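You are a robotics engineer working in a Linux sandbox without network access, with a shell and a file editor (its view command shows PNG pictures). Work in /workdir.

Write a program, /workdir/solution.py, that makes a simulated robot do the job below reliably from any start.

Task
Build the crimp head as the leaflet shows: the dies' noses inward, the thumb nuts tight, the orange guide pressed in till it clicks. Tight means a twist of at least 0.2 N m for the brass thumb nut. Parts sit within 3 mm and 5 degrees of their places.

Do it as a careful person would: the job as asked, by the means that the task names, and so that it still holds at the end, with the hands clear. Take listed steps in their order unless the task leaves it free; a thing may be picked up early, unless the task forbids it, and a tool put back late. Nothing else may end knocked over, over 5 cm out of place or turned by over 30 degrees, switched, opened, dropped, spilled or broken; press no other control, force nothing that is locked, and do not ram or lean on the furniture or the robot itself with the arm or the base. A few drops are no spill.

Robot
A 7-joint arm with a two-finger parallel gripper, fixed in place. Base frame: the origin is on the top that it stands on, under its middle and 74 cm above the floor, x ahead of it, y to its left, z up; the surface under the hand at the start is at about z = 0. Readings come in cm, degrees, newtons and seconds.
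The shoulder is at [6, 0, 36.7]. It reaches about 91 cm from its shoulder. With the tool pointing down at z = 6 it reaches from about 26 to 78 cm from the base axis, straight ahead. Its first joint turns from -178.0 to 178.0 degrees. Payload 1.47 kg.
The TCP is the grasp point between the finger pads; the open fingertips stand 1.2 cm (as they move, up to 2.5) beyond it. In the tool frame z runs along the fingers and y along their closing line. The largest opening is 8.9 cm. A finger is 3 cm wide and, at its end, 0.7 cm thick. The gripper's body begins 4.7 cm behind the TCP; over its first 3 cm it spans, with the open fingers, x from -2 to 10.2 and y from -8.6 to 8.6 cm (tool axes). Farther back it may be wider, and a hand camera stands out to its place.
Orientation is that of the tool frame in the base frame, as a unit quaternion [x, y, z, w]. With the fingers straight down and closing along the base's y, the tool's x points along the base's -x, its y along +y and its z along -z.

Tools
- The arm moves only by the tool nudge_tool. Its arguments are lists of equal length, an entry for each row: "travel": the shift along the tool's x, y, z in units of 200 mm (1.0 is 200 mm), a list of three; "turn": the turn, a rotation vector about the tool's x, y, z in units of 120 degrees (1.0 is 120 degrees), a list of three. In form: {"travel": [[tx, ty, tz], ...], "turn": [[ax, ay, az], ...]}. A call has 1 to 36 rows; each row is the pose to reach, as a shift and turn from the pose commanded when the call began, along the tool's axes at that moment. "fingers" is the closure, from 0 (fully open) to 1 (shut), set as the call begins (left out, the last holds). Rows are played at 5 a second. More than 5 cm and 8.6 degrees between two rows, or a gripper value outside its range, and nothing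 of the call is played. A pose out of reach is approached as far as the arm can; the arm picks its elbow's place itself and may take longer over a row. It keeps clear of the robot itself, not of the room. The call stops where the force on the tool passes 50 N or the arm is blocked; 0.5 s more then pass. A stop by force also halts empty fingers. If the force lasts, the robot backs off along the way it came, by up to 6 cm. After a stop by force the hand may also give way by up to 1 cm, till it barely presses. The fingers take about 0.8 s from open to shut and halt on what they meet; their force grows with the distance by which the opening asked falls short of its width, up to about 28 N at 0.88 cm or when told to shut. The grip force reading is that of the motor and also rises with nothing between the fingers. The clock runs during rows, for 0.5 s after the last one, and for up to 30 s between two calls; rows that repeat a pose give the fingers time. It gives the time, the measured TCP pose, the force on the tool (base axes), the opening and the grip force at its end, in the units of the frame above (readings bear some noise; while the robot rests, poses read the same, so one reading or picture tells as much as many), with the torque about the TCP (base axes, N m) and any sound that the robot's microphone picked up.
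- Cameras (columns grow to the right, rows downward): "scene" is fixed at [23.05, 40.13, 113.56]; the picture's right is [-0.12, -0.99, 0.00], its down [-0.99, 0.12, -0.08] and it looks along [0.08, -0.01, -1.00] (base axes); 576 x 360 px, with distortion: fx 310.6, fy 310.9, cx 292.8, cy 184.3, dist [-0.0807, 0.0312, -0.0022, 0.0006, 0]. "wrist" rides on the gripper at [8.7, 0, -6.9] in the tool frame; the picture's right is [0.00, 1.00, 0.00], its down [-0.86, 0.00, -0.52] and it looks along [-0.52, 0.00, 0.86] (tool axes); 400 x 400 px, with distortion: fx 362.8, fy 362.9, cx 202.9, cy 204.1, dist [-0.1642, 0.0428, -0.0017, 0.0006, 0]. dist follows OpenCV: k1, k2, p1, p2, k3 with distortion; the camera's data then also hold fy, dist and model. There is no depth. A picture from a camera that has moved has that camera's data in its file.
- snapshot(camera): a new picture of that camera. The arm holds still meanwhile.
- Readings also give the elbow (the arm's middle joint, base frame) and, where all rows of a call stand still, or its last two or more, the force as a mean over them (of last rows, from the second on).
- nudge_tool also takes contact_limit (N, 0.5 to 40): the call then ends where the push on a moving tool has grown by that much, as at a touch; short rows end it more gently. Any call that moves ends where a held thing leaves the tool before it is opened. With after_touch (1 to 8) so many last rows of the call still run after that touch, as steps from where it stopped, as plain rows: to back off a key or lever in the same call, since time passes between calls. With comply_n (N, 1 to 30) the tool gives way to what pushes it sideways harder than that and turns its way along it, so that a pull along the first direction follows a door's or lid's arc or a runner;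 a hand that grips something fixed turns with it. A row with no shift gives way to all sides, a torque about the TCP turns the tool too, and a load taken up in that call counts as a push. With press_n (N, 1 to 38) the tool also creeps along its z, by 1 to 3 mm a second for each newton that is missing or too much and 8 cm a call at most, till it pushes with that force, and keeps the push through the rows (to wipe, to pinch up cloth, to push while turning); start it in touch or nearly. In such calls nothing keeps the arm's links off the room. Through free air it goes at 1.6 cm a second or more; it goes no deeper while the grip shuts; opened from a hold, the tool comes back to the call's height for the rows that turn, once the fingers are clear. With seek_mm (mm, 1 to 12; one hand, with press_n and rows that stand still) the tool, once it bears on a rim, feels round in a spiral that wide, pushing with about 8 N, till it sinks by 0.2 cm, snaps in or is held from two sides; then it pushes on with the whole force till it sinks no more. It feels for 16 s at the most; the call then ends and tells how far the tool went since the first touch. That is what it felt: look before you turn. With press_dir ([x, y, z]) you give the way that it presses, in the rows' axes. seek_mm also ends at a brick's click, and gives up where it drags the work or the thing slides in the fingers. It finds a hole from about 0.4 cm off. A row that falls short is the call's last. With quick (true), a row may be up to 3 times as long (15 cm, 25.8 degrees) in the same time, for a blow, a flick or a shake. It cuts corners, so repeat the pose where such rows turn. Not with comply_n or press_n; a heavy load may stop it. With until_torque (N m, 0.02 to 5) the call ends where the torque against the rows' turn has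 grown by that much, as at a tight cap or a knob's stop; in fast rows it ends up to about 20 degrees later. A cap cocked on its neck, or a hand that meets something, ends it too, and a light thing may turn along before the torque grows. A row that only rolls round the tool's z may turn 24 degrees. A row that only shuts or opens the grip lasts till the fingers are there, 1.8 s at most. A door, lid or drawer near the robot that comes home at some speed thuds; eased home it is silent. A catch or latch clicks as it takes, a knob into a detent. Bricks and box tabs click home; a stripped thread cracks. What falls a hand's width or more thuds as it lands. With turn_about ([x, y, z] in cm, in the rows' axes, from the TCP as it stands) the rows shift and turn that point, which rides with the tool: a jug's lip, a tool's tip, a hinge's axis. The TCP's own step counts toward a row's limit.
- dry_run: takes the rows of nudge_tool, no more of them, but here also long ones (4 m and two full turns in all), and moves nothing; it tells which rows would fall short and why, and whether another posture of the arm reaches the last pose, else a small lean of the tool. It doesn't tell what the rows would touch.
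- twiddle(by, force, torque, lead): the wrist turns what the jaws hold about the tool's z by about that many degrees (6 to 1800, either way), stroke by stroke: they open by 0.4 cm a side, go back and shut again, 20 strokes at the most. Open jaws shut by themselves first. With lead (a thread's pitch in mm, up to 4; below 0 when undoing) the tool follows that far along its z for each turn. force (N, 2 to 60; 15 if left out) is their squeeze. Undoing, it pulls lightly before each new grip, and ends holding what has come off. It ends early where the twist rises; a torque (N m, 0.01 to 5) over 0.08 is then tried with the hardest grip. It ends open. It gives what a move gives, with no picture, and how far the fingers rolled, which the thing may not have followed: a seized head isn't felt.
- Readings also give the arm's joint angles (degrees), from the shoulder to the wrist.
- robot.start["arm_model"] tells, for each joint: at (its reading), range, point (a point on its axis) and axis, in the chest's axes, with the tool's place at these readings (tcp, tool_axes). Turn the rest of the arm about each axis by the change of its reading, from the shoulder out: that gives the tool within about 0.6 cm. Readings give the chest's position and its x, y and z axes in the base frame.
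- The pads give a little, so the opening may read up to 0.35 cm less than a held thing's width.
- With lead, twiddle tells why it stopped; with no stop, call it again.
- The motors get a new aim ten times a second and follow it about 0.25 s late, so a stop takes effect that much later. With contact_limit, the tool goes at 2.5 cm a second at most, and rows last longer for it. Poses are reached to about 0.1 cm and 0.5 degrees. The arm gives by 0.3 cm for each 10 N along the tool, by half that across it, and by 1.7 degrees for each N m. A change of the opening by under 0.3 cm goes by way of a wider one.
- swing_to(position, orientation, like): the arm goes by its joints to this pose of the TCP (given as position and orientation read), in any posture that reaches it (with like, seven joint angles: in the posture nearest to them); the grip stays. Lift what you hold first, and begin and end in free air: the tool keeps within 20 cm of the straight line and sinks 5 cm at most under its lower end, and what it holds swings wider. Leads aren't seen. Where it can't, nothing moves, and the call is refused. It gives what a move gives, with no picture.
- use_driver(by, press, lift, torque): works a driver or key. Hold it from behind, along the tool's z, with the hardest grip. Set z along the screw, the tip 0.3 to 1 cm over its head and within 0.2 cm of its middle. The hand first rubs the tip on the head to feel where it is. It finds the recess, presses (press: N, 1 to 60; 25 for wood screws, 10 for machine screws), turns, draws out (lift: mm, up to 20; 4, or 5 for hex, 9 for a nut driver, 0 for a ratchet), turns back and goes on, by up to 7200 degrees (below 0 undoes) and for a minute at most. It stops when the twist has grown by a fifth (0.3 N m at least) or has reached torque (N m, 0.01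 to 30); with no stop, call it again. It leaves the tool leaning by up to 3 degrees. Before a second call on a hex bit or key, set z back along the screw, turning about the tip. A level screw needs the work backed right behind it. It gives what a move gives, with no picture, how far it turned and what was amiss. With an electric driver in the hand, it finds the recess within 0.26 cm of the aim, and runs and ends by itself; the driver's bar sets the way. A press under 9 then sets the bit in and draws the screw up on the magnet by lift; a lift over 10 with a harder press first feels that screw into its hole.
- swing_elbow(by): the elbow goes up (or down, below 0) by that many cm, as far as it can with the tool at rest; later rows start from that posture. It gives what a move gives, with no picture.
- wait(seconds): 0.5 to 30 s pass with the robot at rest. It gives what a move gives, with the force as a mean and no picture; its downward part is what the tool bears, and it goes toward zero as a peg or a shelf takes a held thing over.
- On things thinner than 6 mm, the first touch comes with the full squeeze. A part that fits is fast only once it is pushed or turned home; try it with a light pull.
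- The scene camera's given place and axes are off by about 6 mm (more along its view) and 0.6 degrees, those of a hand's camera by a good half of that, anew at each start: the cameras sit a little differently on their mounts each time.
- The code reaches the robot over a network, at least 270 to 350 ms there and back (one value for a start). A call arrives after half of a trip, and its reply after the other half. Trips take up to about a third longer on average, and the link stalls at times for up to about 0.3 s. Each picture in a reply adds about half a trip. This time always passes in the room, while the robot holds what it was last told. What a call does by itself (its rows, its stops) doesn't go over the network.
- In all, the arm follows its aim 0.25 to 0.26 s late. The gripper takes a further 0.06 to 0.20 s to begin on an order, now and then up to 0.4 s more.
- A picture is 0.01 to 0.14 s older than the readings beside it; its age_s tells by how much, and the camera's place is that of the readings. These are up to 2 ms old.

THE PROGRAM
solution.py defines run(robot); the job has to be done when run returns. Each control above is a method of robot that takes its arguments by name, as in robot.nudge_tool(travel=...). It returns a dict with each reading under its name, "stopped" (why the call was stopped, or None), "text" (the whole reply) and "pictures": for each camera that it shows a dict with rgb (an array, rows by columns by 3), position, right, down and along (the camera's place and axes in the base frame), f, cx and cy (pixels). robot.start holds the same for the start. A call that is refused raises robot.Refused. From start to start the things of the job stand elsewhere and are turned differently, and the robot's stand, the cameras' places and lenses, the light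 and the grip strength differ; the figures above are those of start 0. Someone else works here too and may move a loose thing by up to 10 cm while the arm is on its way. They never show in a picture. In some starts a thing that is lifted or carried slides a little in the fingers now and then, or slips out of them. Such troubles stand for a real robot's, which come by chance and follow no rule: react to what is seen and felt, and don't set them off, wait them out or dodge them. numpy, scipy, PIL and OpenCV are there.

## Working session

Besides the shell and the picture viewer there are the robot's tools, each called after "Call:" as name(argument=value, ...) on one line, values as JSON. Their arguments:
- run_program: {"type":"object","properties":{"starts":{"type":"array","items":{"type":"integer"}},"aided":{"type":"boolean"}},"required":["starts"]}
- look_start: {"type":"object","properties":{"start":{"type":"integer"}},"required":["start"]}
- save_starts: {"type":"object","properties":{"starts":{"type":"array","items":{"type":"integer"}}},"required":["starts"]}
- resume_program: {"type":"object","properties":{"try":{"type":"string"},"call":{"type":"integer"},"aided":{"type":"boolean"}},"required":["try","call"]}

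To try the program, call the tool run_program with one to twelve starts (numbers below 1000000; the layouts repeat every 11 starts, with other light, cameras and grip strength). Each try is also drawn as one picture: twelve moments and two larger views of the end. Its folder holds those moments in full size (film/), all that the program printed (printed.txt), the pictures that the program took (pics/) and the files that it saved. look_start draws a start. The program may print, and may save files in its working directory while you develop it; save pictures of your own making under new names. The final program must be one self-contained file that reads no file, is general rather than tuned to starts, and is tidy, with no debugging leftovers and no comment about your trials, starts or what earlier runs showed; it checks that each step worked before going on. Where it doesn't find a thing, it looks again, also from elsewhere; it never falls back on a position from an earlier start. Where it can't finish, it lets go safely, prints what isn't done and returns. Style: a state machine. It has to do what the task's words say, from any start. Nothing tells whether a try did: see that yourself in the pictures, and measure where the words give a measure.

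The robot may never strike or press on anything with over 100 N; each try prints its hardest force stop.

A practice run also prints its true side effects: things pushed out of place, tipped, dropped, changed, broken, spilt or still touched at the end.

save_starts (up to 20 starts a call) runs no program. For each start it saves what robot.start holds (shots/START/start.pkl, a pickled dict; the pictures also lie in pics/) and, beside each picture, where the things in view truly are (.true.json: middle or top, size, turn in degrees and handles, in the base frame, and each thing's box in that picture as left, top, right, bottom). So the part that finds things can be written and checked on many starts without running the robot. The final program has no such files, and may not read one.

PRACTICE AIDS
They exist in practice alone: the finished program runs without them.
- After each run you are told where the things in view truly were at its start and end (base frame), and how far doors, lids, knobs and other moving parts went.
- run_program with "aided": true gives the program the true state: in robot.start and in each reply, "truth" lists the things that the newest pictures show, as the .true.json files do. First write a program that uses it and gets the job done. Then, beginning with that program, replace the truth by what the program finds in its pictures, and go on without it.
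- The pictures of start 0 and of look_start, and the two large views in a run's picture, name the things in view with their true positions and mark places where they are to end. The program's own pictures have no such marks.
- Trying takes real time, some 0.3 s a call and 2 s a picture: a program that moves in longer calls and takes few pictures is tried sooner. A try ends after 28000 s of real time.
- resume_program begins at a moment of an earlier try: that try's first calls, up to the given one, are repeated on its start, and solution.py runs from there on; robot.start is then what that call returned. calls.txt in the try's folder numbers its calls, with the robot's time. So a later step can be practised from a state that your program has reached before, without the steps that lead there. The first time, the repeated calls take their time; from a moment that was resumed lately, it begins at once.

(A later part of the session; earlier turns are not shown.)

```bash
cd /workdir; cat > dev/lib0.py <<'E'
import numpy as np, pickle, cv2
from scipy.spatial.transform import Rotation as Rot
CAM_P=np.array([8.7,0,-6.9]); CAM_R=np.array([[0,1,0],[-0.8561,0,-0.5167],[-0.5167,0,0.8561]]).T
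def Rz(a): return Rot.from_euler('z',a,degrees=True).as_matrix()
def Ry(a): return Rot.from_euler('y',a,degrees=True).as_matrix()
def Rx(a): return Rot.from_euler('x',a,degrees=True).as_matrix()
DOWN=np.diag([-1.,1,-1])
def down(yaw,lean=0):
    return Rz(yaw)@Ry(-lean)@DOWN
class Arm:
    def __init__(s,robot):
        s.r=robot; s.last=robot.start
        s.p=np.array(robot.start['position'],float); s.R=Rot.from_quat(robot.start['orientation']).as_matrix(); s.n=0
    def meas(s):
        return np.array(s.last['position']),Rot.from_quat(s.last['orientation']).as_matrix()
    def rows(s,p,R,step=4.5,ang=8):
        d=s.R.T@(np.array(p)-s.p); rv=Rot.from_matrix(s.R.T@R).as_rotvec(degrees=True)
        n=int(max(1,np.ceil(np.linalg.norm(d)/step),np.ceil(np.linalg.norm(rv)/ang)))
        return [list(d*(i+1)/n/20) for i in range(n)],[list(rv*(i+1)/n/120) for i in range(n)]
    def go(s,p,R=None,step=4.5,ang=8,hold=0,**k):
        R=s.R if R is None else R
        t,u=s.rows(p,R,step,ang)
        t+=[t[-1]]*hold;u+=[u[-1]]*hold
        s.last=s.r.nudge_tool(travel=t,turn=u,**k)
        s.p=np.array(p,float); s.R=R
        if s.last['stopped']:
            print('STOP',s.last['text']); s.p,s.R=s.meas()
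        return s.last
    def snap(s,name,cam='wrist'):
        r=s.r.snapshot(camera=cam)
        pickle.dump(r,open(name+'.pkl','wb'))
        return r
    def look(s,target,dist,yaw,elev):
        """camera looks at target from dist, heading yaw, elev deg below the horizon"""
        R=down(yaw,(90-elev)-31.11)
        along=R@CAM_R[:,2]
        c=np.array(target)-along*dist
        return c-R@CAM_P,R
E
cat > dev/ex1.py <<'E'
def run(robot):
    a=Arm(robot)
    print(robot.start['text'])
    r=a.go([45,20,30],down(0)); print(r['text']); print(r.keys(), r['pictures'].keys())
    for i,(t,d) in enumerate([([46,-10,14],45),([58,-11,18],24),([48,-11,18],24),([40,-11,18],24),([32,-11,18],24),([32,-6,8],24),([42,-6,8],24),([50,-6,8],24),([59,-6,8],24)]):
        p,R=a.look(t,d,-90,45)
        r=a.go(p,R); print(i,p,r['position'],r['joint angles'])
        a.snap('leaf%d'%i)
    a.go([45,20,30],down(0))
    for i,(t,d,y,e) in enumerate([([42,20,2],30,0,90),([42,20,2],22,0,90),([42,20,2],22,0,55),([42,20,2],22,-60,45),([52.5,9.6,1],16,0,55),([48.7,6.2,1],16,-90,45),([48.7,6.2,1],18,0,85),([47.2,33.6,1],16,0,50),([38.8,29.3,1],16,0,50),([37.7,37.2,1],16,0,45),([19.1,12.2,1],24,120,60)]):
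        p,R=a.look(t,d,y,e)
        a.go([p[0],p[1],max(a.p[2],p[2],14)],R)
        r=a.go(p,R); print(i,p,r['position'],r['joint angles'])
        a.snap('part%d'%i)
    print(r['text'])
E
cat dev/lib0.py dev/ex1.py > solution.py
```

```text
(no output)
```

Call:
run_program(starts=[10], aided=true)

```text
start 10: the program ran to its end; ended at 71 s after 53 calls; force stops 0; side effects: none; picture: runs/003_start10/film.png
truly, at the start (base frame, cm): brass nest bush middle [52.5, 9.6, 1.2], turned -99.0 degrees; crimp die middle [37.7, 37.2, 1.7], turned 106.0 degrees; crimp die middle [72.5, 7.4, 1.7], turned 28.0 degrees; crimp die middle [24.2, 23.6, 1.7], turned -139.0 degrees; crimp die middle [46.2, 39.6, 1.7], turned 1.0 degrees; crimp die middle [39.9, 4.9, 1.7], turned 6.0 degrees; crimp die middle [48.7, 6.2, 1.7], turned 4.0 degrees; blue head cover middle [19.1, 12.2, 1.1], turned -165.0 degrees; brass thumb nut middle [47.2, 33.6, 0.8], turned -39.0 degrees; brass thumb nut middle [32.5, 11.0, 0.8], turned 75.0 degrees; brass thumb nut middle [28.4, 36.1, 0.8], turned -59.0 degrees; orange sleeve guide middle [38.8, 29.3, 1.2], turned 73.0 degrees; leaflet middle [46.1, -10.7, 13.3], turned -179.0 degrees
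truly, at the end (base frame, cm): brass nest bush middle [52.5, 9.6, 1.2], turned -99.0 degrees; crimp die middle [37.7, 37.2, 1.7], turned 106.0 degrees; crimp die middle [72.5, 7.4, 1.7], turned 28.0 degrees; crimp die middle [24.2, 23.6, 1.7], turned -139.0 degrees; crimp die middle [46.2, 39.6, 1.7], turned 1.0 degrees; crimp die middle [39.9, 4.9, 1.7], turned 6.0 degrees; crimp die middle [48.7, 6.2, 1.7], turned 4.0 degrees; blue head cover middle [19.1, 12.2, 1.1], turned -165.0 degrees; brass thumb nut middle [47.2, 33.6, 0.8], turned -39.0 degrees; brass thumb nut middle [32.5, 11.0, 0.8], turned 75.0 degrees; brass thumb nut middle [28.4, 36.1, 0.8], turned -59.0 degrees; orange sleeve guide middle [38.8, 29.3, 1.2], turned 73.0 degrees; leaflet middle [46.1, -10.7, 13.3], turned -179.0 degrees
4, -5.0, 130.7, -33.2, 15.9, -96.6]
STOP time: 68.6
position: [26.55, 19.33, 12.37]
orientation: [-0.634, 0.771, -0.006, 0.051]
wrist_force: [0.1, -0.8, -0.1]
torque: [0.0, 0.03, 0.03]
width: 8.87
finger_force: 0.1
joint angles: [-66.6, 53.8, 92.6, 164.2, -82.9, 53.4, -160.8]
elbow: [20.26, -19.45, 54.06]
out of reach, approached as far as the arm can: row 12 (row 12: the arm would meet the robot's body; short by 1.1 cm and 4.0 degrees)
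joints allow a turn about the tool's z of: [360.0, -10.0]
the forearm leant on something, up to 80 N
chest position: [0.02, 0.0, 36.69]
chest axes: [[1.0, 0.0, 0.0], [0.0, 1.0, 0.0], [0.0, 0.0, 1.0]]
hardest press of base, trunk or arm so far: 80 N
stops so far: 1
stopped in row 12: the arm was blocked (forearm on something outside); the commanded pose is now the measured one
STOP time: 70.1
position: [26.33, 18.88, 12.67]
orientation: [-0.653, 0.755, -0.007, 0.051]
wrist_force: [0.3, -1.2, -1.1]
torque: [0.02, 0.02, 0.0]
width: 8.87
finger_force: 0.1
joint angles: [-68.9, 54.3, 94.1, 165.2, -82.2, 53.9, -164.7]
elbow: [19.64, -19.9, 53.82]
out of reach, approached as far as the arm can: row 2 (row 2: the arm would meet the robot's body; short by 1.7 cm and 6.0 degrees)
joints allow a turn about the tool's z of: [270.0, -10.0]
the forearm leant on something, up to 62 N
chest position: [0.02, 0.0, 36.69]
chest axes: [[1.0, 0.0, 0.0], [0.0, 1.0, -0.0001], [0.0, 0.0001, 1.0]]
hardest press of base, trunk or arm so far: 80 N
stops so far: 2
stopped in row 2: the arm was blocked (forearm on something outside); the commanded pose is now the measured one
10 [20.81787413  9.22455473 14.71553089] [26.33, 18.88, 12.67] [-68.9, 54.3, 94.1, 165.2, -82.2, 53.9, -164.7]
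time: 70.1
position: [26.33, 18.88, 12.67]
orientation: [-0.653, 0.755, -0.007, 0.051]
wrist_force: [0.3, -1.2, -1.1]
torque: [0.02, 0.02, 0.0]
width: 8.87
finger_force: 0.1
joint angles: [-68.9, 54.3, 94.1, 165.2, -82.2, 53.9, -164.7]
elbow: [19.64, -19.9, 53.82]
out of reach, approached as far as the arm can: row 2 (row 2: the arm would meet the robot's body; short by 1.7 cm and 6.0 degrees)
joints allow a turn about the tool's z of: [270.0, -10.0]
the forearm leant on something, up to 62 N
chest position: [0.02, 0.0, 36.69]
chest axes: [[1.0, 0.0, 0.0], [0.0, 1.0, -0.0001], [0.0, 0.0001, 1.0]]
hardest press of base, trunk or arm so far: 80 N
stops so far: 2
stopped in row 2: the arm was blocked (forearm on something outside); the commanded pose is now the measured one
```

View /workdir/runs/003_start10/film.png

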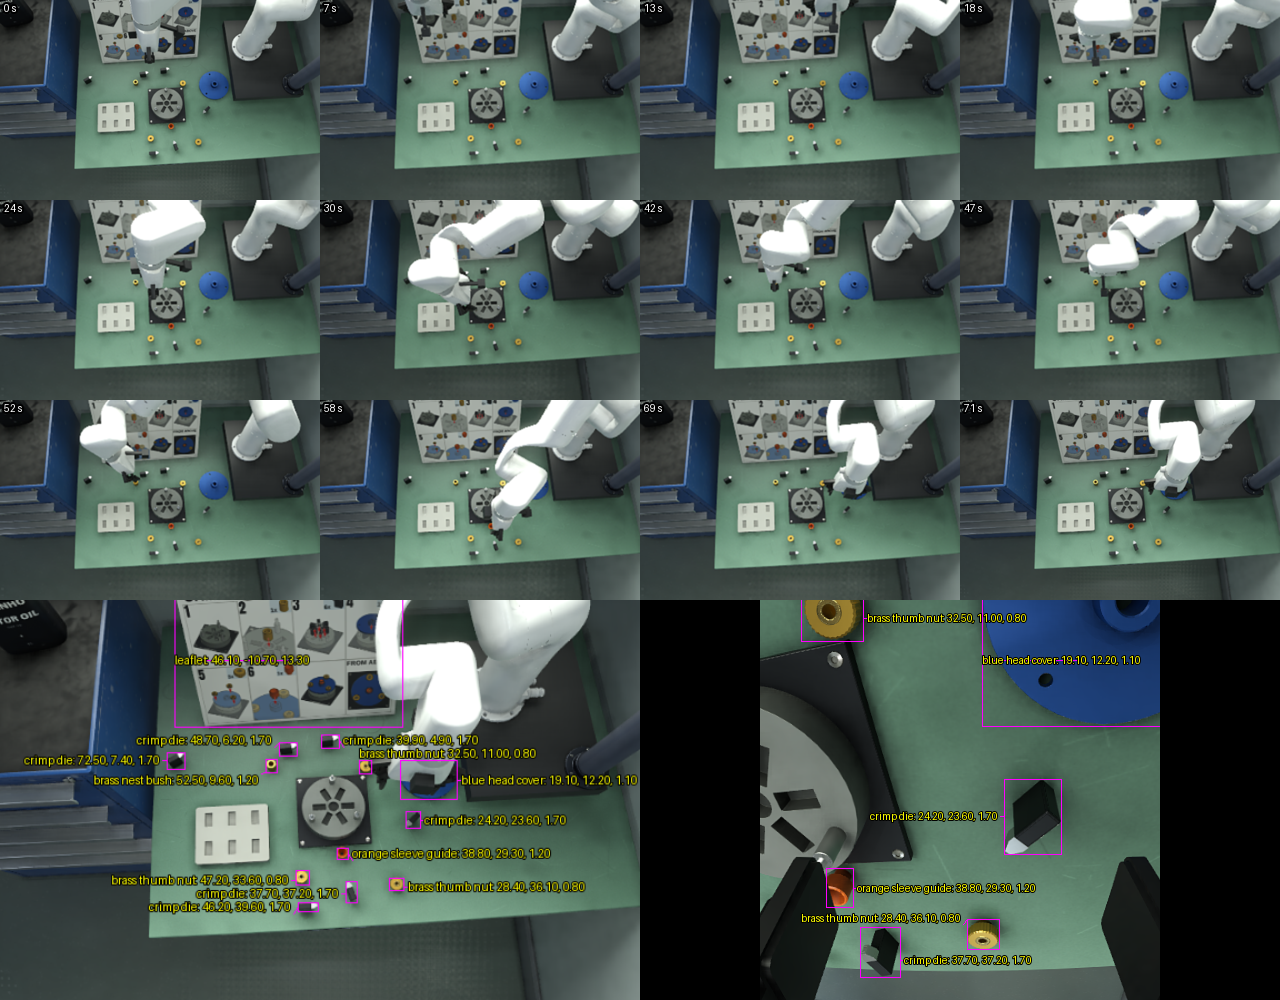

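```bash
cd /workdir; ls runs/003_start10 runs/003_start10/*/ | head -150; head -90 runs/003_start10/printed.txt; head -20 runs/003_start10/calls.txt
```

```text
runs/003_start10:
calls.txt
film
film.png
leaf0.pkl
leaf1.pkl
leaf2.pkl
leaf3.pkl
leaf4.pkl
leaf5.pkl
leaf6.pkl
leaf7.pkl
leaf8.pkl
part0.pkl
part1.pkl
part10.pkl
part2.pkl
part3.pkl
part4.pkl
part5.pkl
part6.pkl
part7.pkl
part8.pkl
part9.pkl
pics
printed.txt
solution.py

runs/003_start10/film/:
00_0s.png
01_7s.png
02_13s.png
03_18s.png
04_24s.png
05_30s.png
06_42s.png
07_47s.png
08_52s.png
09_58s.png
10_69s.png
11_71s.png

runs/003_start10/pics/:
000_scene.json
000_scene.png
000_wrist.json
000_wrist.png
003_wrist.json
003_wrist.png
006_wrist.json
006_wrist.png
008_wrist.json
008_wrist.png
010_wrist.json
010_wrist.png
013_wrist.json
013_wrist.png
015_wrist.json
015_wrist.png
017_wrist.json
017_wrist.png
020_wrist.json
020_wrist.png
022_wrist.json
022_wrist.png
027_wrist.json
027_wrist.png
031_wrist.json
031_wrist.png
034_wrist.json
034_wrist.png
038_wrist.json
038_wrist.png
042_wrist.json
042_wrist.png
046_wrist.json
046_wrist.png
050_wrist.json
050_wrist.png
053_wrist.json
053_wrist.png
057_wrist.json
057_wrist.png
060_wrist.json
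060_wrist.png
064_wrist.json
064_wrist.png
time: 0.0
position: [45.62, 7.91, 28.13]
orientation: [0.0, 1.0, 0.0, 0.0]
wrist_force: [-0.5, -0.1, 0.1]
torque: [0.01, -0.04, 0.0]
width: 8.87
finger_force: 0.1
joint angles: [88.5, -31.5, -70.4, 133.1, -33.5, 63.0, -142.1]
elbow: [10.41, -14.05, 62.53]
chest position: [0.02, 0.0, 36.69]
chest axes: [[1.0, -0.0002, 0.0], [0.0002, 1.0, 0.0], [0.0, 0.0, 1.0]]
time: 1.3
position: [44.95, 20.04, 29.94]
orientation: [0.001, 1.0, -0.002, 0.0]
wrist_force: [0.2, -0.7, -0.2]
torque: [-0.01, -0.01, 0.0]
width: 8.87
finger_force: 0.0
joint angles: [108.3, -19.6, -75.7, 125.5, -21.8, 61.5, -135.6]
elbow: [13.51, -6.58, 64.52]
joints allow a turn about the tool's z of: [320.0, -70.0]
chest position: [0.02, 0.0, 36.69]
chest axes: [[1.0, 0.0, 0.0], [0.0, 1.0, 0.0], [0.0, 0.0, 1.0]]
dict_keys(['stopped', 'text', 'time', 'position', 'orientation', 'wrist_force', 'torque', 'width', 'finger_force', 'joint angles', 'elbow', "joints allow a turn about the tool's z of", 'chest position', 'chest axes', 'truth', 'pictures']) dict_keys([])
0 [46.         11.71772451 41.20653588] [45.9, 11.71, 41.26] [79.3, -13.6, -49.7, 111.2, -22.2, 85.4, -55.7]
1 [58.         -4.13148142 30.35894843] [57.94, -4.22, 30.39] [56.3, 21.1, -62.2, 108.2, 5.4, 60.8, -96.8]
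2 [48.         -4.13148142 30.35894843] [47.99, -4.18, 30.35] [70.4, -18.0, -64.5, 128.4, -33.4, 65.6, -67.1]
3 [40.         -4.13148142 30.35894843] [40.07, -4.26, 30.44] [56.6, -36.3, -47.9, 141.9, -41.5, 73.6, -58.8]
4 [32.         -4.13148142 30.35894843] [32.02, -4.05, 30.34] [48.4, -53.8, -36.8, 154.2, -41.9, 83.1, -55.0]
5 [32.          0.86851858 20.35894843] [31.97, 0.81, 20.58] [54.8, -38.8, -45.1, 162.8, -46.4, 61.9, -43.8]
6 [42.          0.86851858 20.35894843] [42.04, 0.82, 20.33] [69.2, -14.3, -61.4, 146.2, -35.9, 49.2, -55.2]
7 [50.          0.86851858 20.35894843] [50.19, 0.98, 20.18] [69.1, 14.9, -63.4, 131.8, -0.8, 43.0, -83.0]
8 [59.          0.86851858 20.35894843] [59.17, 0.92, 20.05] [51.1, 32.0, -50.6, 110.8, 13.5, 50.0, -94.0]
0 [45.8819932  20.         21.59553058] [45.84, 20.04, 21.68] [54.3, 32.5, -40.4, 99.3, 27.0, 88.4, -175.9]
1 [45.88242917 20.         13.59598621] [45.92, 19.8, 13.66] [43.8, 37.0, -26.7, 102.2, 25.4, 77.1, -175.5]
2 [38.52911535 20.         13.7257457 ] [38.61, 20.08, 13.71] [66.9, 5.5, -33.7, 149.9, 2.4, 22.4, -148.8]
3 [39.27284576 24.72356971 12.94489248] [39.2, 24.59, 12.91] [84.0, 17.6, -41.5, 138.5, -3.9, 31.5, -73.2]
4 [52.47064581  9.6         7.8113009 ] [52.36, 9.64, 8.0] [24.7, 26.9, -11.4, 130.7, 12.1, 19.5, -176.4]
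5 [48.7         7.41167822  7.70272463] [48.52, 7.37, 7.59] [53.4, 30.9, -36.3, 133.2, 10.1, 26.4, -78.8]
6 [51.90581884  6.2         8.90570313] [51.91, 6.09, 8.77] [6.0, 39.4, 0.3, 101.5, 3.0, 65.0, -175.5]
7 [46.57711352 33.6         7.78282346] [46.71, 33.81, 7.61] [38.4, 33.0, 1.7, 120.1, -18.4, 21.1, -123.4]
8 [38.17711352 29.3         7.78282346] [38.22, 29.35, 7.71] [41.6, 22.3, -0.4, 139.7, -26.5, 12.7, -113.1]
9 [36.48832178 37.2         7.70272463] [36.53, 37.33, 7.72] [56.2, 27.4, -5.0, 130.7, -33.2, 15.9, -96.6]
STOP time: 68.6
position: [26.55, 19.33, 12.37]
orientation: [-0.634, 0.771, -0.006, 0.051]
wrist_force: [0.1, -0.8, -0.1]
torque: [0.0, 0.03, 0.03]
width: 8.87
finger_force: 0.1
joint angles: [-66.6, 53.8, 92.6, 164.2, -82.9, 53.4, -160.8]
elbow: [20.26, -19.45, 54.06]
out of reach, approached as far as the arm can: row 12 (row 12: the arm would meet the robot's body; short by 1.1 cm and 4.0 degrees)
joints allow a turn about the tool's z of: [360.0, -10.0]
the forearm leant on something, up to 80 N
chest position: [0.02, 0.0, 36.69]
chest axes: [[1.0, 0.0, 0.0], [0.0, 1.0, 0.0], [0.0, 0.0, 1.0]]
hardest press of base, trunk or arm so far: 80 N
stops so far: 1
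stopped in row 12: the arm was blocked (forearm on something outside); the commanded pose is now the measured one
STOP time: 70.1
position: [26.33, 18.88, 12.67]
orientation: [-0.653, 0.755, -0.007, 0.051]
wrist_force: [0.3, -1.2, -1.1]
torque: [0.02, 0.02, 0.0]
width: 8.87
finger_force: 0.1
joint angles: [-68.9, 54.3, 94.1, 165.2, -82.2, 53.9, -164.7]
elbow: [19.64, -19.9, 53.82]
out of reach, approached as far as the arm can: row 2 (row 2: the arm would meet the robot's body; short by 1.7 cm and 6.0 degrees)
joints allow a turn about the tool's z of: [270.0, -10.0]
the forearm leant on something, up to 62 N
chest position: [0.02, 0.0, 36.69]
chest axes: [[1.0, 0.0, 0.0], [0.0, 1.0, -0.0001], [0.0, 0.0001, 1.0]]
hardest press of base, trunk or arm so far: 80 N
stops so far: 2
stopped in row 2: the arm was blocked (forearm on something outside); the commanded pose is now the measured one
10 [20.81787413  9.22455473 14.71553089] [26.33, 18.88, 12.67] [-68.9, 54.3, 94.1, 165.2, -82.2, 53.9, -164.7]
time: 70.1
position: [26.33, 18.88, 12.67]
orientation: [-0.653, 0.755, -0.007, 0.051]
wrist_force: [0.3, -1.2, -1.1]
torque: [0.02, 0.02, 0.0]
width: 8.87
finger_force: 0.1
joint angles: [-68.9, 54.3, 94.1, 165.2, -82.2, 53.9, -164.7]
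elbow: [19.64, -19.9, 53.82]
out of reach, approached as far as the arm can: row 2 (row 2: the arm would meet the robot's body; short by 1.7 cm and 6.0 degrees)
joints allow a turn about the tool's z of: [270.0, -10.0]
the forearm leant on something, up to 62 N
1 1.3 s nudge_tool
2 4.5 s nudge_tool
3 4.9 s snapshot
4 7.0 s nudge_tool
5 7.4 s snapshot
6 9.1 s nudge_tool
7 9.5 s snapshot
8 10.9 s nudge_tool
9 11.2 s snapshot
10 12.6 s nudge_tool
11 12.9 s snapshot
12 14.5 s nudge_tool
13 14.8 s snapshot
14 16.6 s nudge_tool
15 16.9 s snapshot
16 18.4 s nudge_tool
17 18.7 s snapshot
18 20.1 s nudge_tool
19 20.5 s snapshot
20 23.9 s nudge_tool
```

```bash
cd /workdir; python3 - <<'E'
import pickle,cv2,numpy as np
L=lambda n:pickle.load(open(f'runs/003_start10/{n}.pkl','rb'))['pictures']['wrist']['rgb'][:,:,::-1]
im=[cv2.resize(L('leaf%d'%i)[::-1,::-1],None,fx=1.5,fy=1.5,interpolation=cv2.INTER_CUBIC) for i in range(9)]
cv2.imwrite('view/a.png',np.vstack([np.hstack(im[i*3:i*3+3]) for i in range(3)]))
im=[cv2.resize(L('part%d'%i),None,fx=1.25,fy=1.25,interpolation=cv2.INTER_CUBIC) for i in range(11)]
im.append(im[0]*0)
cv2.imwrite('view/b.png',np.vstack([np.hstack(im[i*4:i*4+4]) for i in range(3)]))
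r=pickle.load(open(f'runs/003_start10/part1.pkl','rb'))
print(r['text']); print(r['truth']); print({k:v for k,v in r['pictures']['wrist'].items() if k!='rgb'})
E
```

```text
taken
[{'name': 'brass nest bush', 'centre': [52.5, 9.6, 1.2], 'size': [2.0, 2.0, 2.3], 'yaw': -99.0, 'tilt': 0, 'foot_top_z': [0.0, 2.3]}, {'name': 'crimp die', 'centre': [37.7, 37.2, 1.7], 'size': [3.6, 1.2, 3.4], 'yaw': 106.0, 'tilt': 0, 'foot_top_z': [0.0, 3.4]}, {'name': 'crimp die', 'centre': [72.5, 7.4, 1.7], 'size': [3.6, 1.2, 3.4], 'yaw': 28.0, 'tilt': 0, 'foot_top_z': [0.0, 3.4]}, {'name': 'crimp die', 'centre': [24.2, 23.6, 1.7], 'size': [3.6, 1.2, 3.4], 'yaw': -139.0, 'tilt': 0, 'foot_top_z': [0.0, 3.4]}, {'name': 'crimp die', 'centre': [46.2, 39.6, 1.7], 'size': [3.6, 1.2, 3.4], 'yaw': 1.0, 'tilt': 0, 'foot_top_z': [0.0, 3.4]}, {'name': 'crimp die', 'centre': [39.9, 4.9, 1.7], 'size': [3.6, 1.2, 3.4], 'yaw': 6.0, 'tilt': 0, 'foot_top_z': [0.0, 3.4]}, {'name': 'crimp die', 'centre': [48.7, 6.2, 1.7], 'size': [3.6, 1.2, 3.4], 'yaw': 4.0, 'tilt': 0, 'foot_top_z': [0.0, 3.4]}, {'name': 'blue head cover', 'centre': [19.1, 12.2, 1.1], 'size': [12.8, 12.8, 2.2], 'yaw': -165.0, 'tilt': 0, 'foot_top_z': [0.0, 2.2]}, {'name': 'brass thumb nut', 'centre': [47.2, 33.6, 0.8], 'size': [2.6, 2.6, 1.6], 'yaw': -39.0, 'tilt': 0, 'foot_top_z': [0.0, 1.6]}, {'name': 'brass thumb nut', 'centre': [32.5, 11.0, 0.8], 'size': [2.6, 2.6, 1.6], 'yaw': 75.0, 'tilt': 0, 'foot_top_z': [0.0, 1.6]}, {'name': 'brass thumb nut', 'centre': [28.4, 36.1, 0.8], 'size': [2.6, 2.6, 1.6], 'yaw': -59.0, 'tilt': 0, 'foot_top_z': [0.0, 1.6]}, {'name': 'orange sleeve guide', 'centre': [38.8, 29.3, 1.2], 'size': [2.2, 2.2, 2.4], 'yaw': 73.0, 'tilt': 0, 'foot_top_z': [0.0, 2.4]}, {'name': 'leaflet', 'centre': [46.1, -10.7, 13.3], 'size':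 [42.0, 19.3, 26.5], 'yaw': -179.0, 'tilt': 0, 'foot_top_z': [0.0, 26.5]}]
{'position': array([41.92, 19.85, 24.01]), 'right': array([-0.0011,  1.    ,  0.0011]), 'down': array([1.0e+00, 1.1e-03, 1.0e-04]), 'along': array([ 1.0e-04,  1.1e-03, -1.0e+00]), 'f': 362.8, 'cx': 202.9, 'cy': 204.1, 'fy': 362.9, 'dist': array([-0.1642,  0.0428, -0.0017,  0.0006,  0.    ]), 'model': 'radial', 'age_s': 0.042}
```

View /workdir/view/a.png

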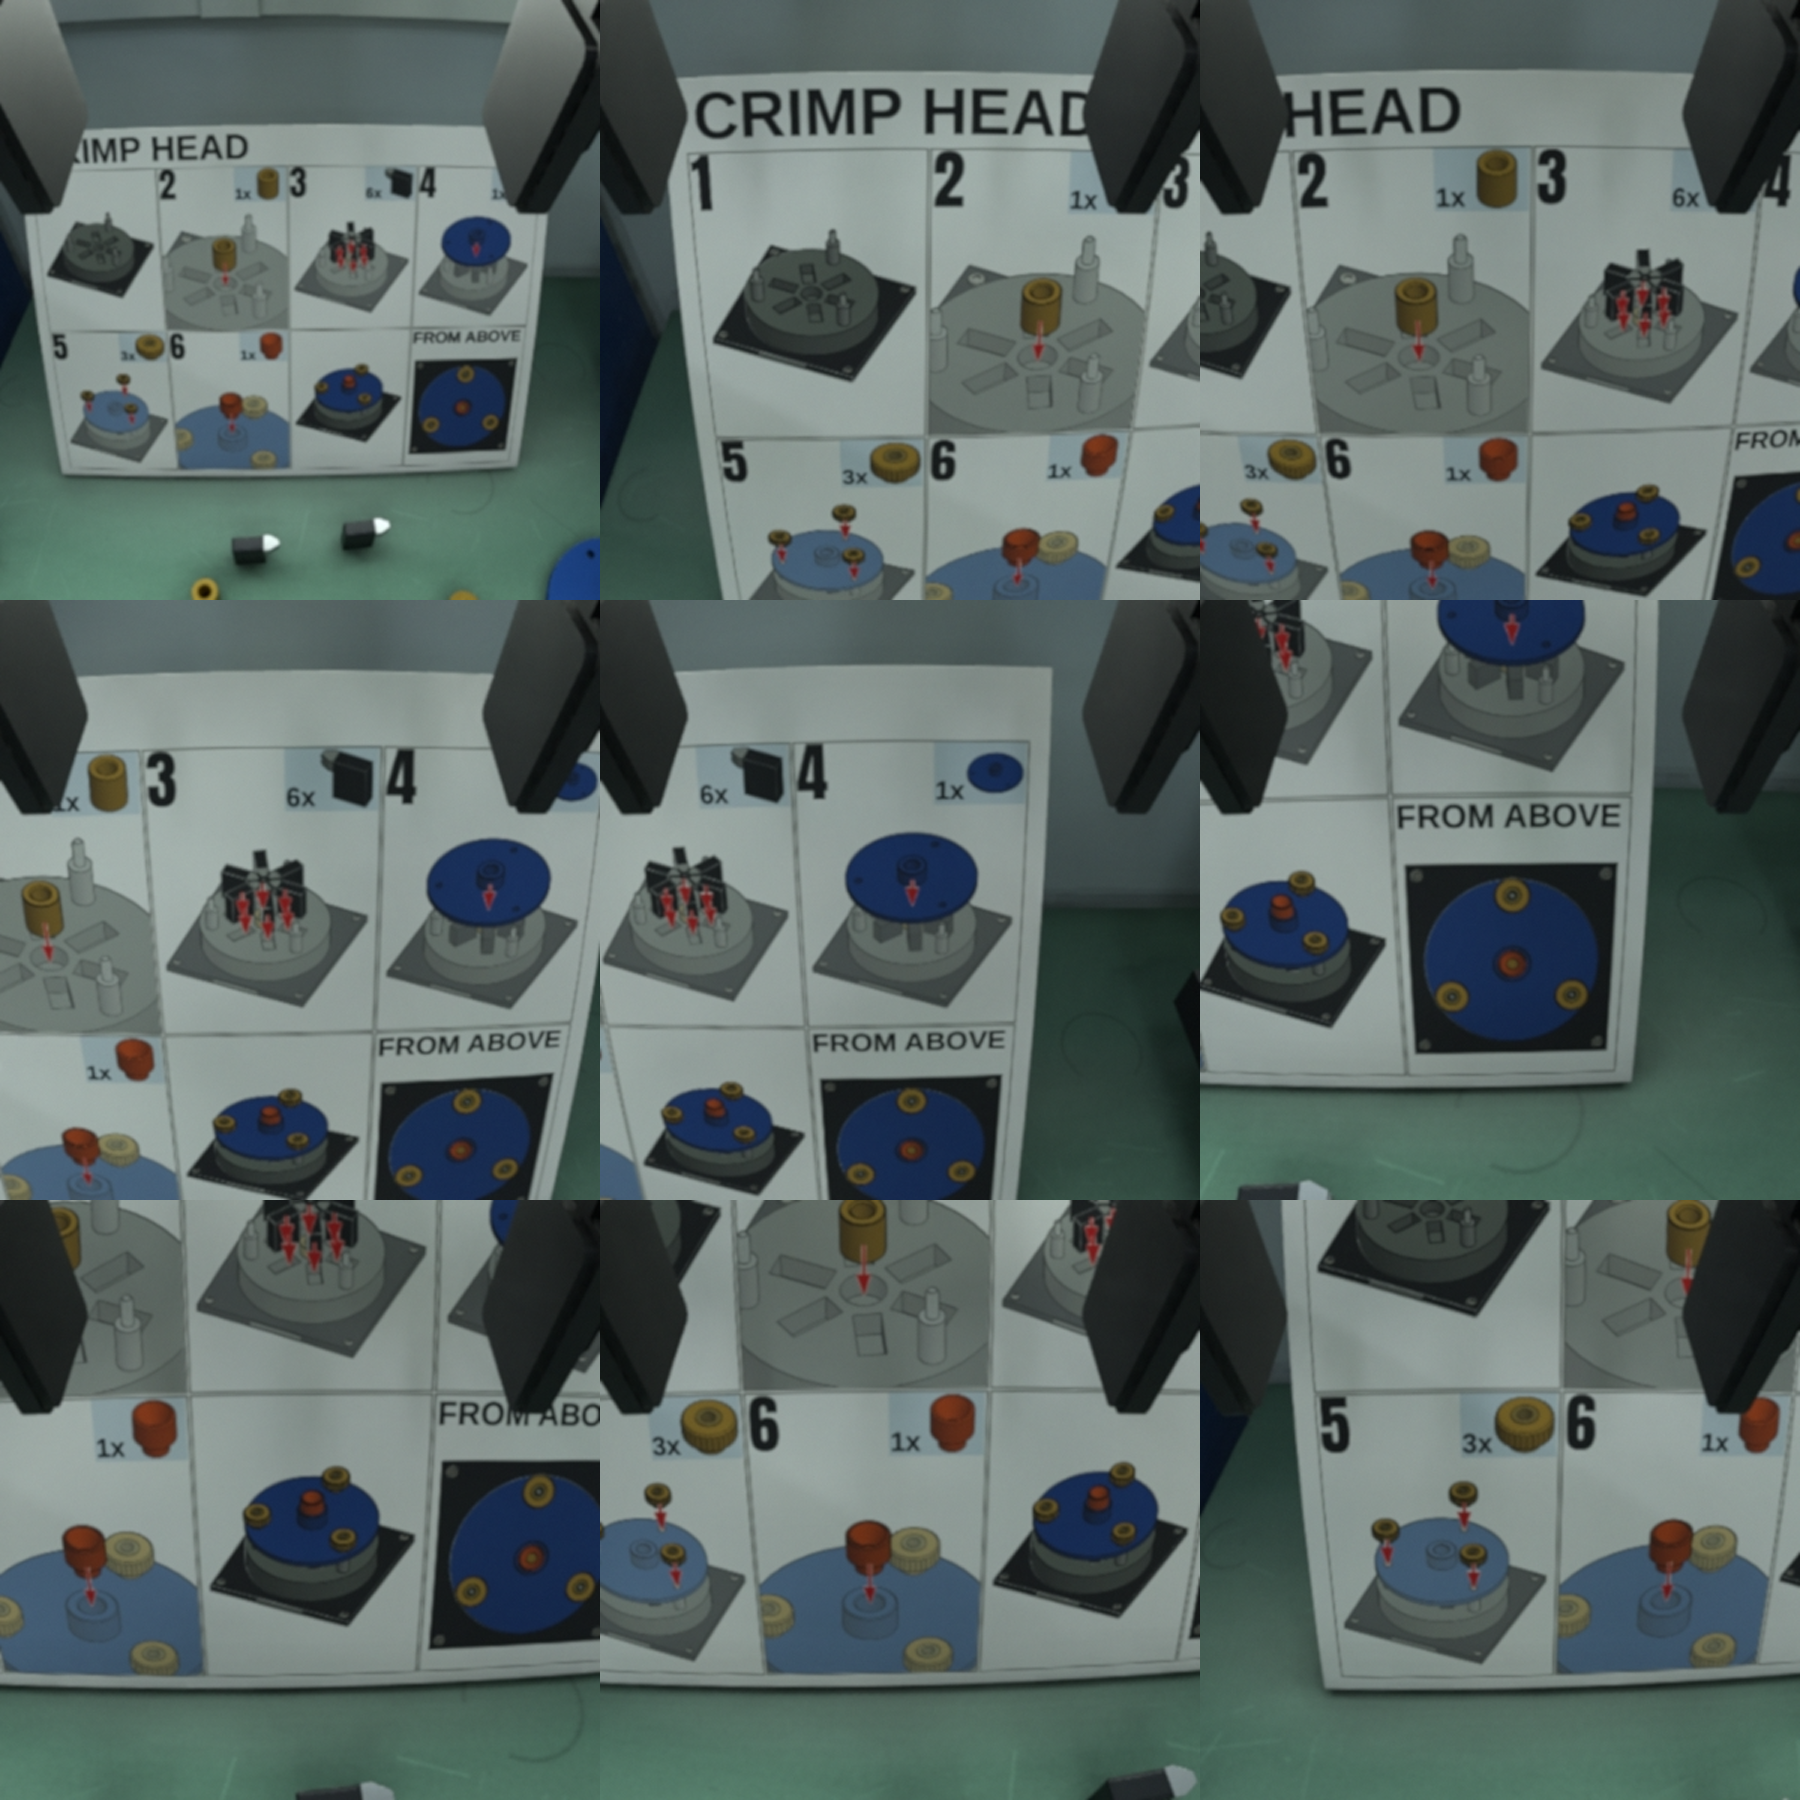

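View /workdir/view/b.png

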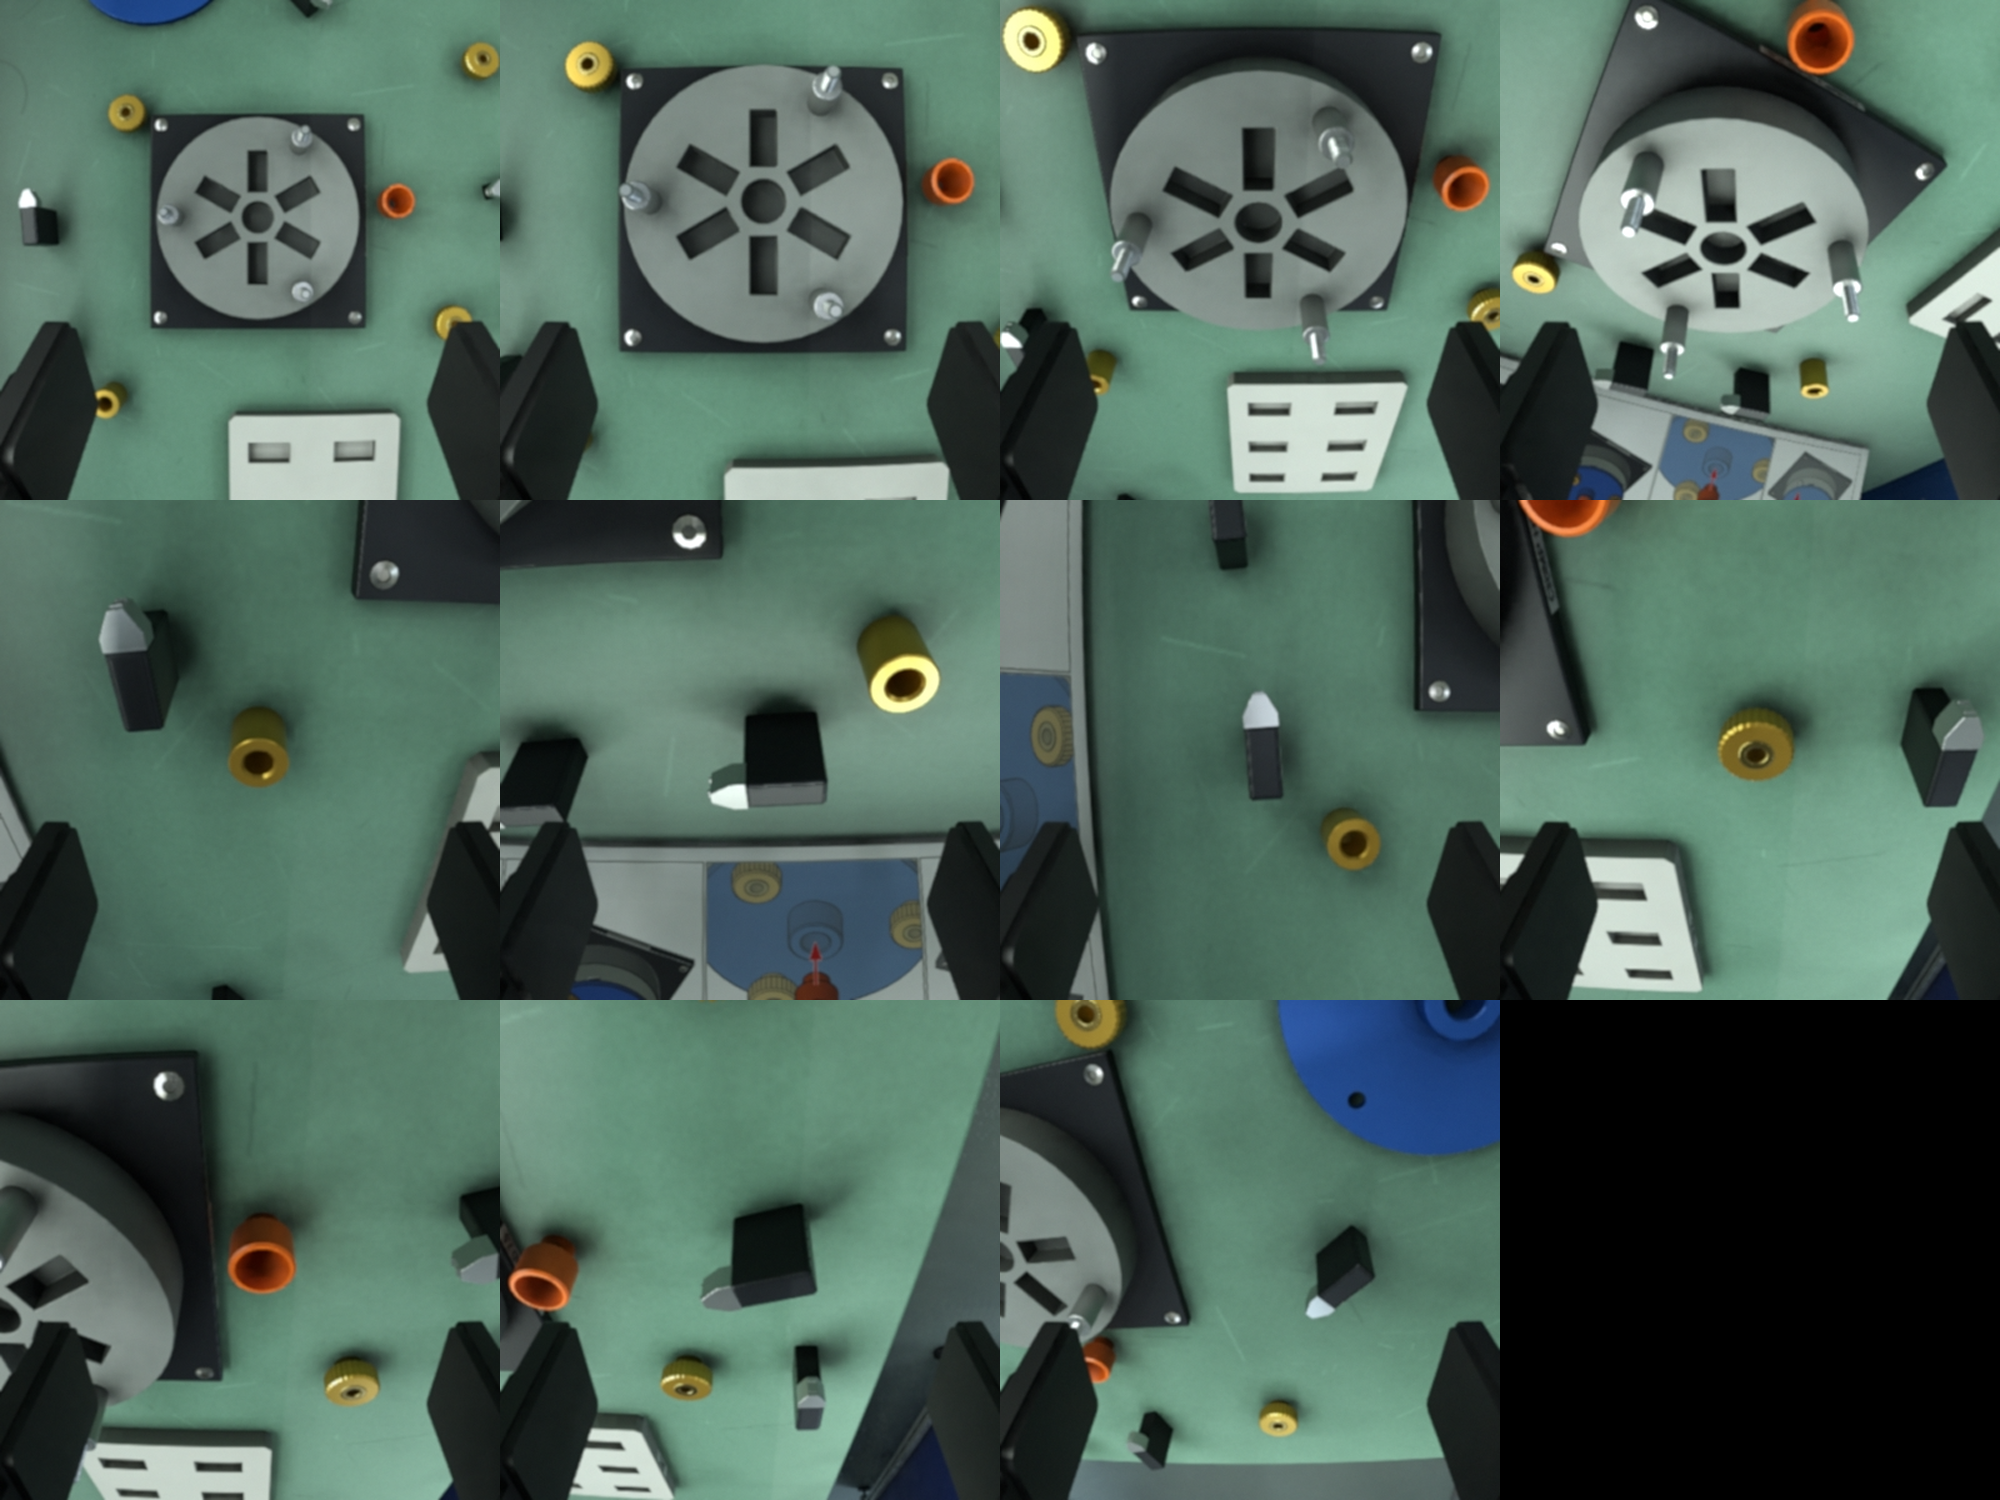

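```bash
cd /workdir; cat > dev/kin.py <<'E'
import numpy as np, pickle
from scipy.spatial.transform import Rotation as Rot
def fk_all(m,q):
    R=np.eye(3);t=np.zeros(3);P=[];A=[]
    for i in range(7):
        a=R@np.array(m['axis'][i]);a/=np.linalg.norm(a);p=R@np.array(m['point'][i])+t
        P.append(p);A.append(a)
        Q=Rot.from_rotvec(a*np.radians(q[i]-m['at'][i])).as_matrix()
        R=Q@R;t=Q@(t-p)+p
    return np.array(P),np.array(A),R@np.array(m['tcp'])+t,R@np.array(m['tool_axes']).T
if __name__=='__main__':
    np.set_printoptions(precision=3,suppress=True)
    for i in (0,4,7):
        s=pickle.load(open(f'shots/{i}/start.pkl','rb'));m=s['arm_model']
        P,A,p,R=fk_all(m,np.zeros(7)); print(np.hstack([P,A]),p,R)
    for j in range(11):
        s2=pickle.load(open(f'shots/{j}/start.pkl','rb'))
        print(fk_all(m,s2['joint angles'])[2]+[0,0,36.7]-s2['position'], s2['chest position'],end=' ')
        w=s2['pictures']['wrist'];R=Rot.from_quat(s2['orientation']).as_matrix()
        print(R.T@(w['position']-s2['position']), R.T@w['along'],R.T@w['right'],w['cx'],w['cy'],w['dist'])
E
python3 dev/kin.py
```

```text
[[ 6.     0.     0.     0.     0.     1.   ]
 [ 6.     0.     0.    -0.     1.     0.   ]
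 [ 6.004 -0.004 29.303 -0.    -0.     1.   ]
 [11.247  0.002 29.305  0.     1.    -0.   ]
 [ 3.499  0.005 63.557 -0.     0.     1.   ]
 [ 3.499  0.005 63.557  0.     1.    -0.   ]
 [-4.109  0.004 73.255 -0.     0.     1.   ]] [-4.116  0.007 88.235] [[-1. -0. -0.]
 [ 0. -1.  0.]
 [-0.  0.  1.]]
[[ 6.     0.     0.     0.     0.     1.   ]
 [ 6.     0.     0.    -0.     1.     0.   ]
 [ 5.998  0.003 29.302 -0.     0.     1.   ]
 [11.249  0.    29.302 -0.     1.    -0.   ]
 [ 3.493 -0.001 63.553 -0.     0.     1.   ]
 [ 3.493 -0.001 63.553 -0.     1.    -0.   ]
 [-4.11   0.002 73.25  -0.     0.     1.   ]] [-4.113  0.006 88.23 ] [[-1.  0. -0.]
 [-0. -1.  0.]
 [-0.  0.  1.]]
[[ 6.     0.     0.     0.     0.     1.   ]
 [ 6.     0.     0.     0.     1.     0.   ]
 [ 5.997  0.001 29.306 -0.     0.     1.   ]
 [11.251  0.002 29.302  0.     1.     0.   ]
 [ 3.507 -0.002 63.547  0.    -0.     1.   ]
 [ 3.507 -0.002 63.547  0.     1.     0.   ]
 [-4.101 -0.001 73.247  0.    -0.     1.   ]] [-4.1    0.008 88.227] [[-1. -0.  0.]
 [ 0. -1. -0.]
 [ 0. -0.  1.]]
[ 0.014 -0.012  0.024] [0.01, -0.0, 36.71] [ 8.56 -0.06 -6.9 ] [-0.517 -0.001  0.856] [-0.     1.     0.001] 202.9 204.1 [-0.164  0.043 -0.002  0.001  0.   ]
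[-0.025 -0.06  -0.052] [0.0, -0.01, 36.68] [ 8.77  -0.078 -6.87 ] [-0.518  0.001  0.856] [0.002 1.    0.   ] 202.9 204.1 [-0.164  0.043 -0.002  0.001  0.   ]
[ 0.183 -0.023  0.01 ] [-0.15, -0.0, 36.7] [ 8.71  0.08 -6.91] [-0.518 -0.     0.855] [-0.001  1.    -0.   ] 202.9 204.1 [-0.164  0.043 -0.002  0.001  0.   ]
[-0.01  -0.061 -0.016] [-0.02, -0.01, 36.69] [ 8.54  0.03 -6.9 ] [-0.518  0.003  0.856] [ 0.002  1.    -0.002] 202.9 204.1 [-0.164  0.043 -0.002  0.001  0.   ]
[-0.016 -0.018 -0.051] [-0.01, -0.01, 36.7] [ 8.556  0.003 -6.907] [-0.517  0.002  0.856] [ 0.001  1.    -0.002] 202.9 204.1 [-0.164  0.043 -0.002  0.001  0.   ]
[-0.037 -0.001 -0.018] [0.01, -0.01, 36.69] [ 8.58 -0.05 -6.92] [-0.516 -0.001  0.857] [-0.  1.  0.] 202.9 204.1 [-0.164  0.043 -0.002  0.001  0.   ]
[-0.    -0.018 -0.072] [0.0, 0.02, 36.7] [ 8.69  0.15 -6.89] [-0.517 -0.     0.856] [0. 1. 0.] 202.9 204.1 [-0.164  0.043 -0.002  0.001  0.   ]
[ 0.023  0.028 -0.007] [-0.01, 0.01, 36.72] [ 8.61  0.11 -6.89] [-0.515 -0.     0.857] [-0.001  1.    -0.   ] 202.9 204.1 [-0.164  0.043 -0.002  0.001  0.   ]
[-0.014  0.033  0.011] [0.02, 0.0, 36.7] [ 8.67 -0.09 -6.89] [-0.516  0.     0.857] [0. 1. 0.] 202.9 204.1 [-0.164  0.043 -0.002  0.001  0.   ]
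[-0.014 -0.012 -0.013] [-0.0, -0.01, 36.71] [ 8.64  0.1  -6.93] [-0.518 -0.001  0.856] [-0.002  1.    -0.001] 202.9 204.1 [-0.164  0.043 -0.002  0.001  0.   ]
[-0.061  0.01  -0.033] [0.02, 0.0, 36.69] [ 8.78  0.05 -6.88] [-0.518 -0.     0.856] [0.    1.    0.001] 202.9 204.1 [-0.164  0.043 -0.002  0.001  0.   ]
```

```bash
cd /workdir; python3 - <<'E'
import pickle,numpy as np,glob
np.set_printoptions(precision=3,suppress=True)
from scipy.spatial.transform import Rotation as Rot
import re
L=open('runs/003_start10/printed.txt').read().split('\n')
pos=[eval(re.findall(r'\[[^\]]*\]',l)[1]) for l in L if re.match(r'^\d+ \[',l)]
names=['leaf%d'%i for i in range(9)]+['part%d'%i for i in range(11)]
for n,p in zip(names,pos):
    r=pickle.load(open(f'runs/003_start10/{n}.pkl','rb'));w=r['pictures']['wrist']
    C=np.array([w['right'],w['down'],w['along']]).T
    print(n,C.T@(np.array(p)-w['position']), [k for k in r.keys()] if n=='leaf0' else '')
E
```

```text
leaf0 [ 0.087  3.911 10.415] ['stopped', 'text', 'taken', 'truth', 'pictures']
leaf1 [ 0.121  3.876 10.418] 
leaf2 [ 0.085  3.859 10.453] 
leaf3 [ 0.126  3.888 10.424] 
leaf4 [ 0.058  3.871 10.443] 
leaf5 [ 0.122  3.928 10.411] 
leaf6 [ 0.13   3.888 10.438] 
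leaf7 [ 0.101  3.874 10.414] 
leaf8 [ 0.127  3.859 10.458] 
part0 [-0.018  4.    10.31 ] 
part1 [-0.066  3.999 10.35 ] 
part2 [-0.041  3.939 10.45 ] 
part3 [ 0.042  3.885 10.472] 
part4 [-0.099  4.024 10.431] 
part5 [ 0.13   3.878 10.442] 
part6 [-0.05   3.941 10.41 ] 
part7 [-0.013  3.999 10.512] 
part8 [ 0.022  3.969 10.495] 
part9 [-0.032  3.975 10.493] 
part10 [-0.19   3.817 10.361] 
```

```bash
cd /workdir; cat > dev/geo.py <<'E'
import numpy as np,cv2
def KD(c): return np.array([[c['f'],0,c['cx']],[0,c['fy'],c['cy']],[0,0,1]]),np.array(c['dist'],float)
def axes(c): return np.array([c['right'],c['down'],c['along']]).T
def unproj(c,uv,z):
    K,D=KD(c);n=cv2.undistortPoints(np.array(uv,float).reshape(-1,1,2),K,D).reshape(-1,2)
    d=np.c_[n,np.ones(len(n))]@axes(c).T
    return c['position']+d*((z-c['position'][2])/d[:,2])[:,None]
E
python3 - <<'E'
import sys;sys.path.insert(0,'dev')
from geo import *;import pickle
np.set_printoptions(precision=1,suppress=True)
H={0:(330,170),1:(888,163),2:(1468,209),3:(331,509),4:(851,549),5:(1434,507),6:(239,897),7:(870,866),8:(1443,887),9:(355,1268),10:(876,1266)}
for i in range(11):
    c=pickle.load(open(f'shots/{i}/start.pkl','rb'))['pictures']['scene']
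    print(i,unproj(c,[(H[i][0]-576*(i%3),H[i][1]-360*(i//3))],2.5))
# top-down rectified views at z=10 for the stand
out=[]
for i in (0,1,3,5,6,10):
    c=pickle.load(open(f'shots/{i}/start.pkl','rb'))['pictures']['scene'];K,D=KD(c)
    xs=np.arange(-30,30,.1);X,Y=np.meshgrid(xs,xs[::-1]);P=np.c_[X.ravel(),Y.ravel(),np.full(X.size,10.)]
    q=(P-c['position'])@axes(c)
    uv=cv2.projectPoints(q,np.zeros(3),np.zeros(3),K,D)[0].reshape(600,600,2).astype(np.float32)
    im=cv2.remap(c['rgb'][:,:,::-1].copy(),uv[...,0],uv[...,1],cv2.INTER_CUBIC)
    im=np.clip(255*(im/255.)**.6,0,255).astype(np.uint8)
    for k in range(0,600,100): im[k,:]=(0,255,255);im[:,k]=(0,255,255)
    out.append(im)
cv2.imwrite('view/a.png',np.vstack([np.hstack(out[:3]),np.hstack(out[3:])]))
E
```

```text
0 [[35.4 25.1  2.5]]
1 [[39.   1.6  2.5]]
2 [[44.   4.1  2.5]]
3 [[35.5 27.9  2.5]]
4 [[44.8  9.   2.5]]
5 [[40.9 19.7  2.5]]
6 [[38.9  8.1  2.5]]
7 [[34.9 19.3  2.5]]
8 [[34.5 20.4  2.5]]
9 [[40.2 24.2  2.5]]
10 [[41.2 19.5  2.5]]
```

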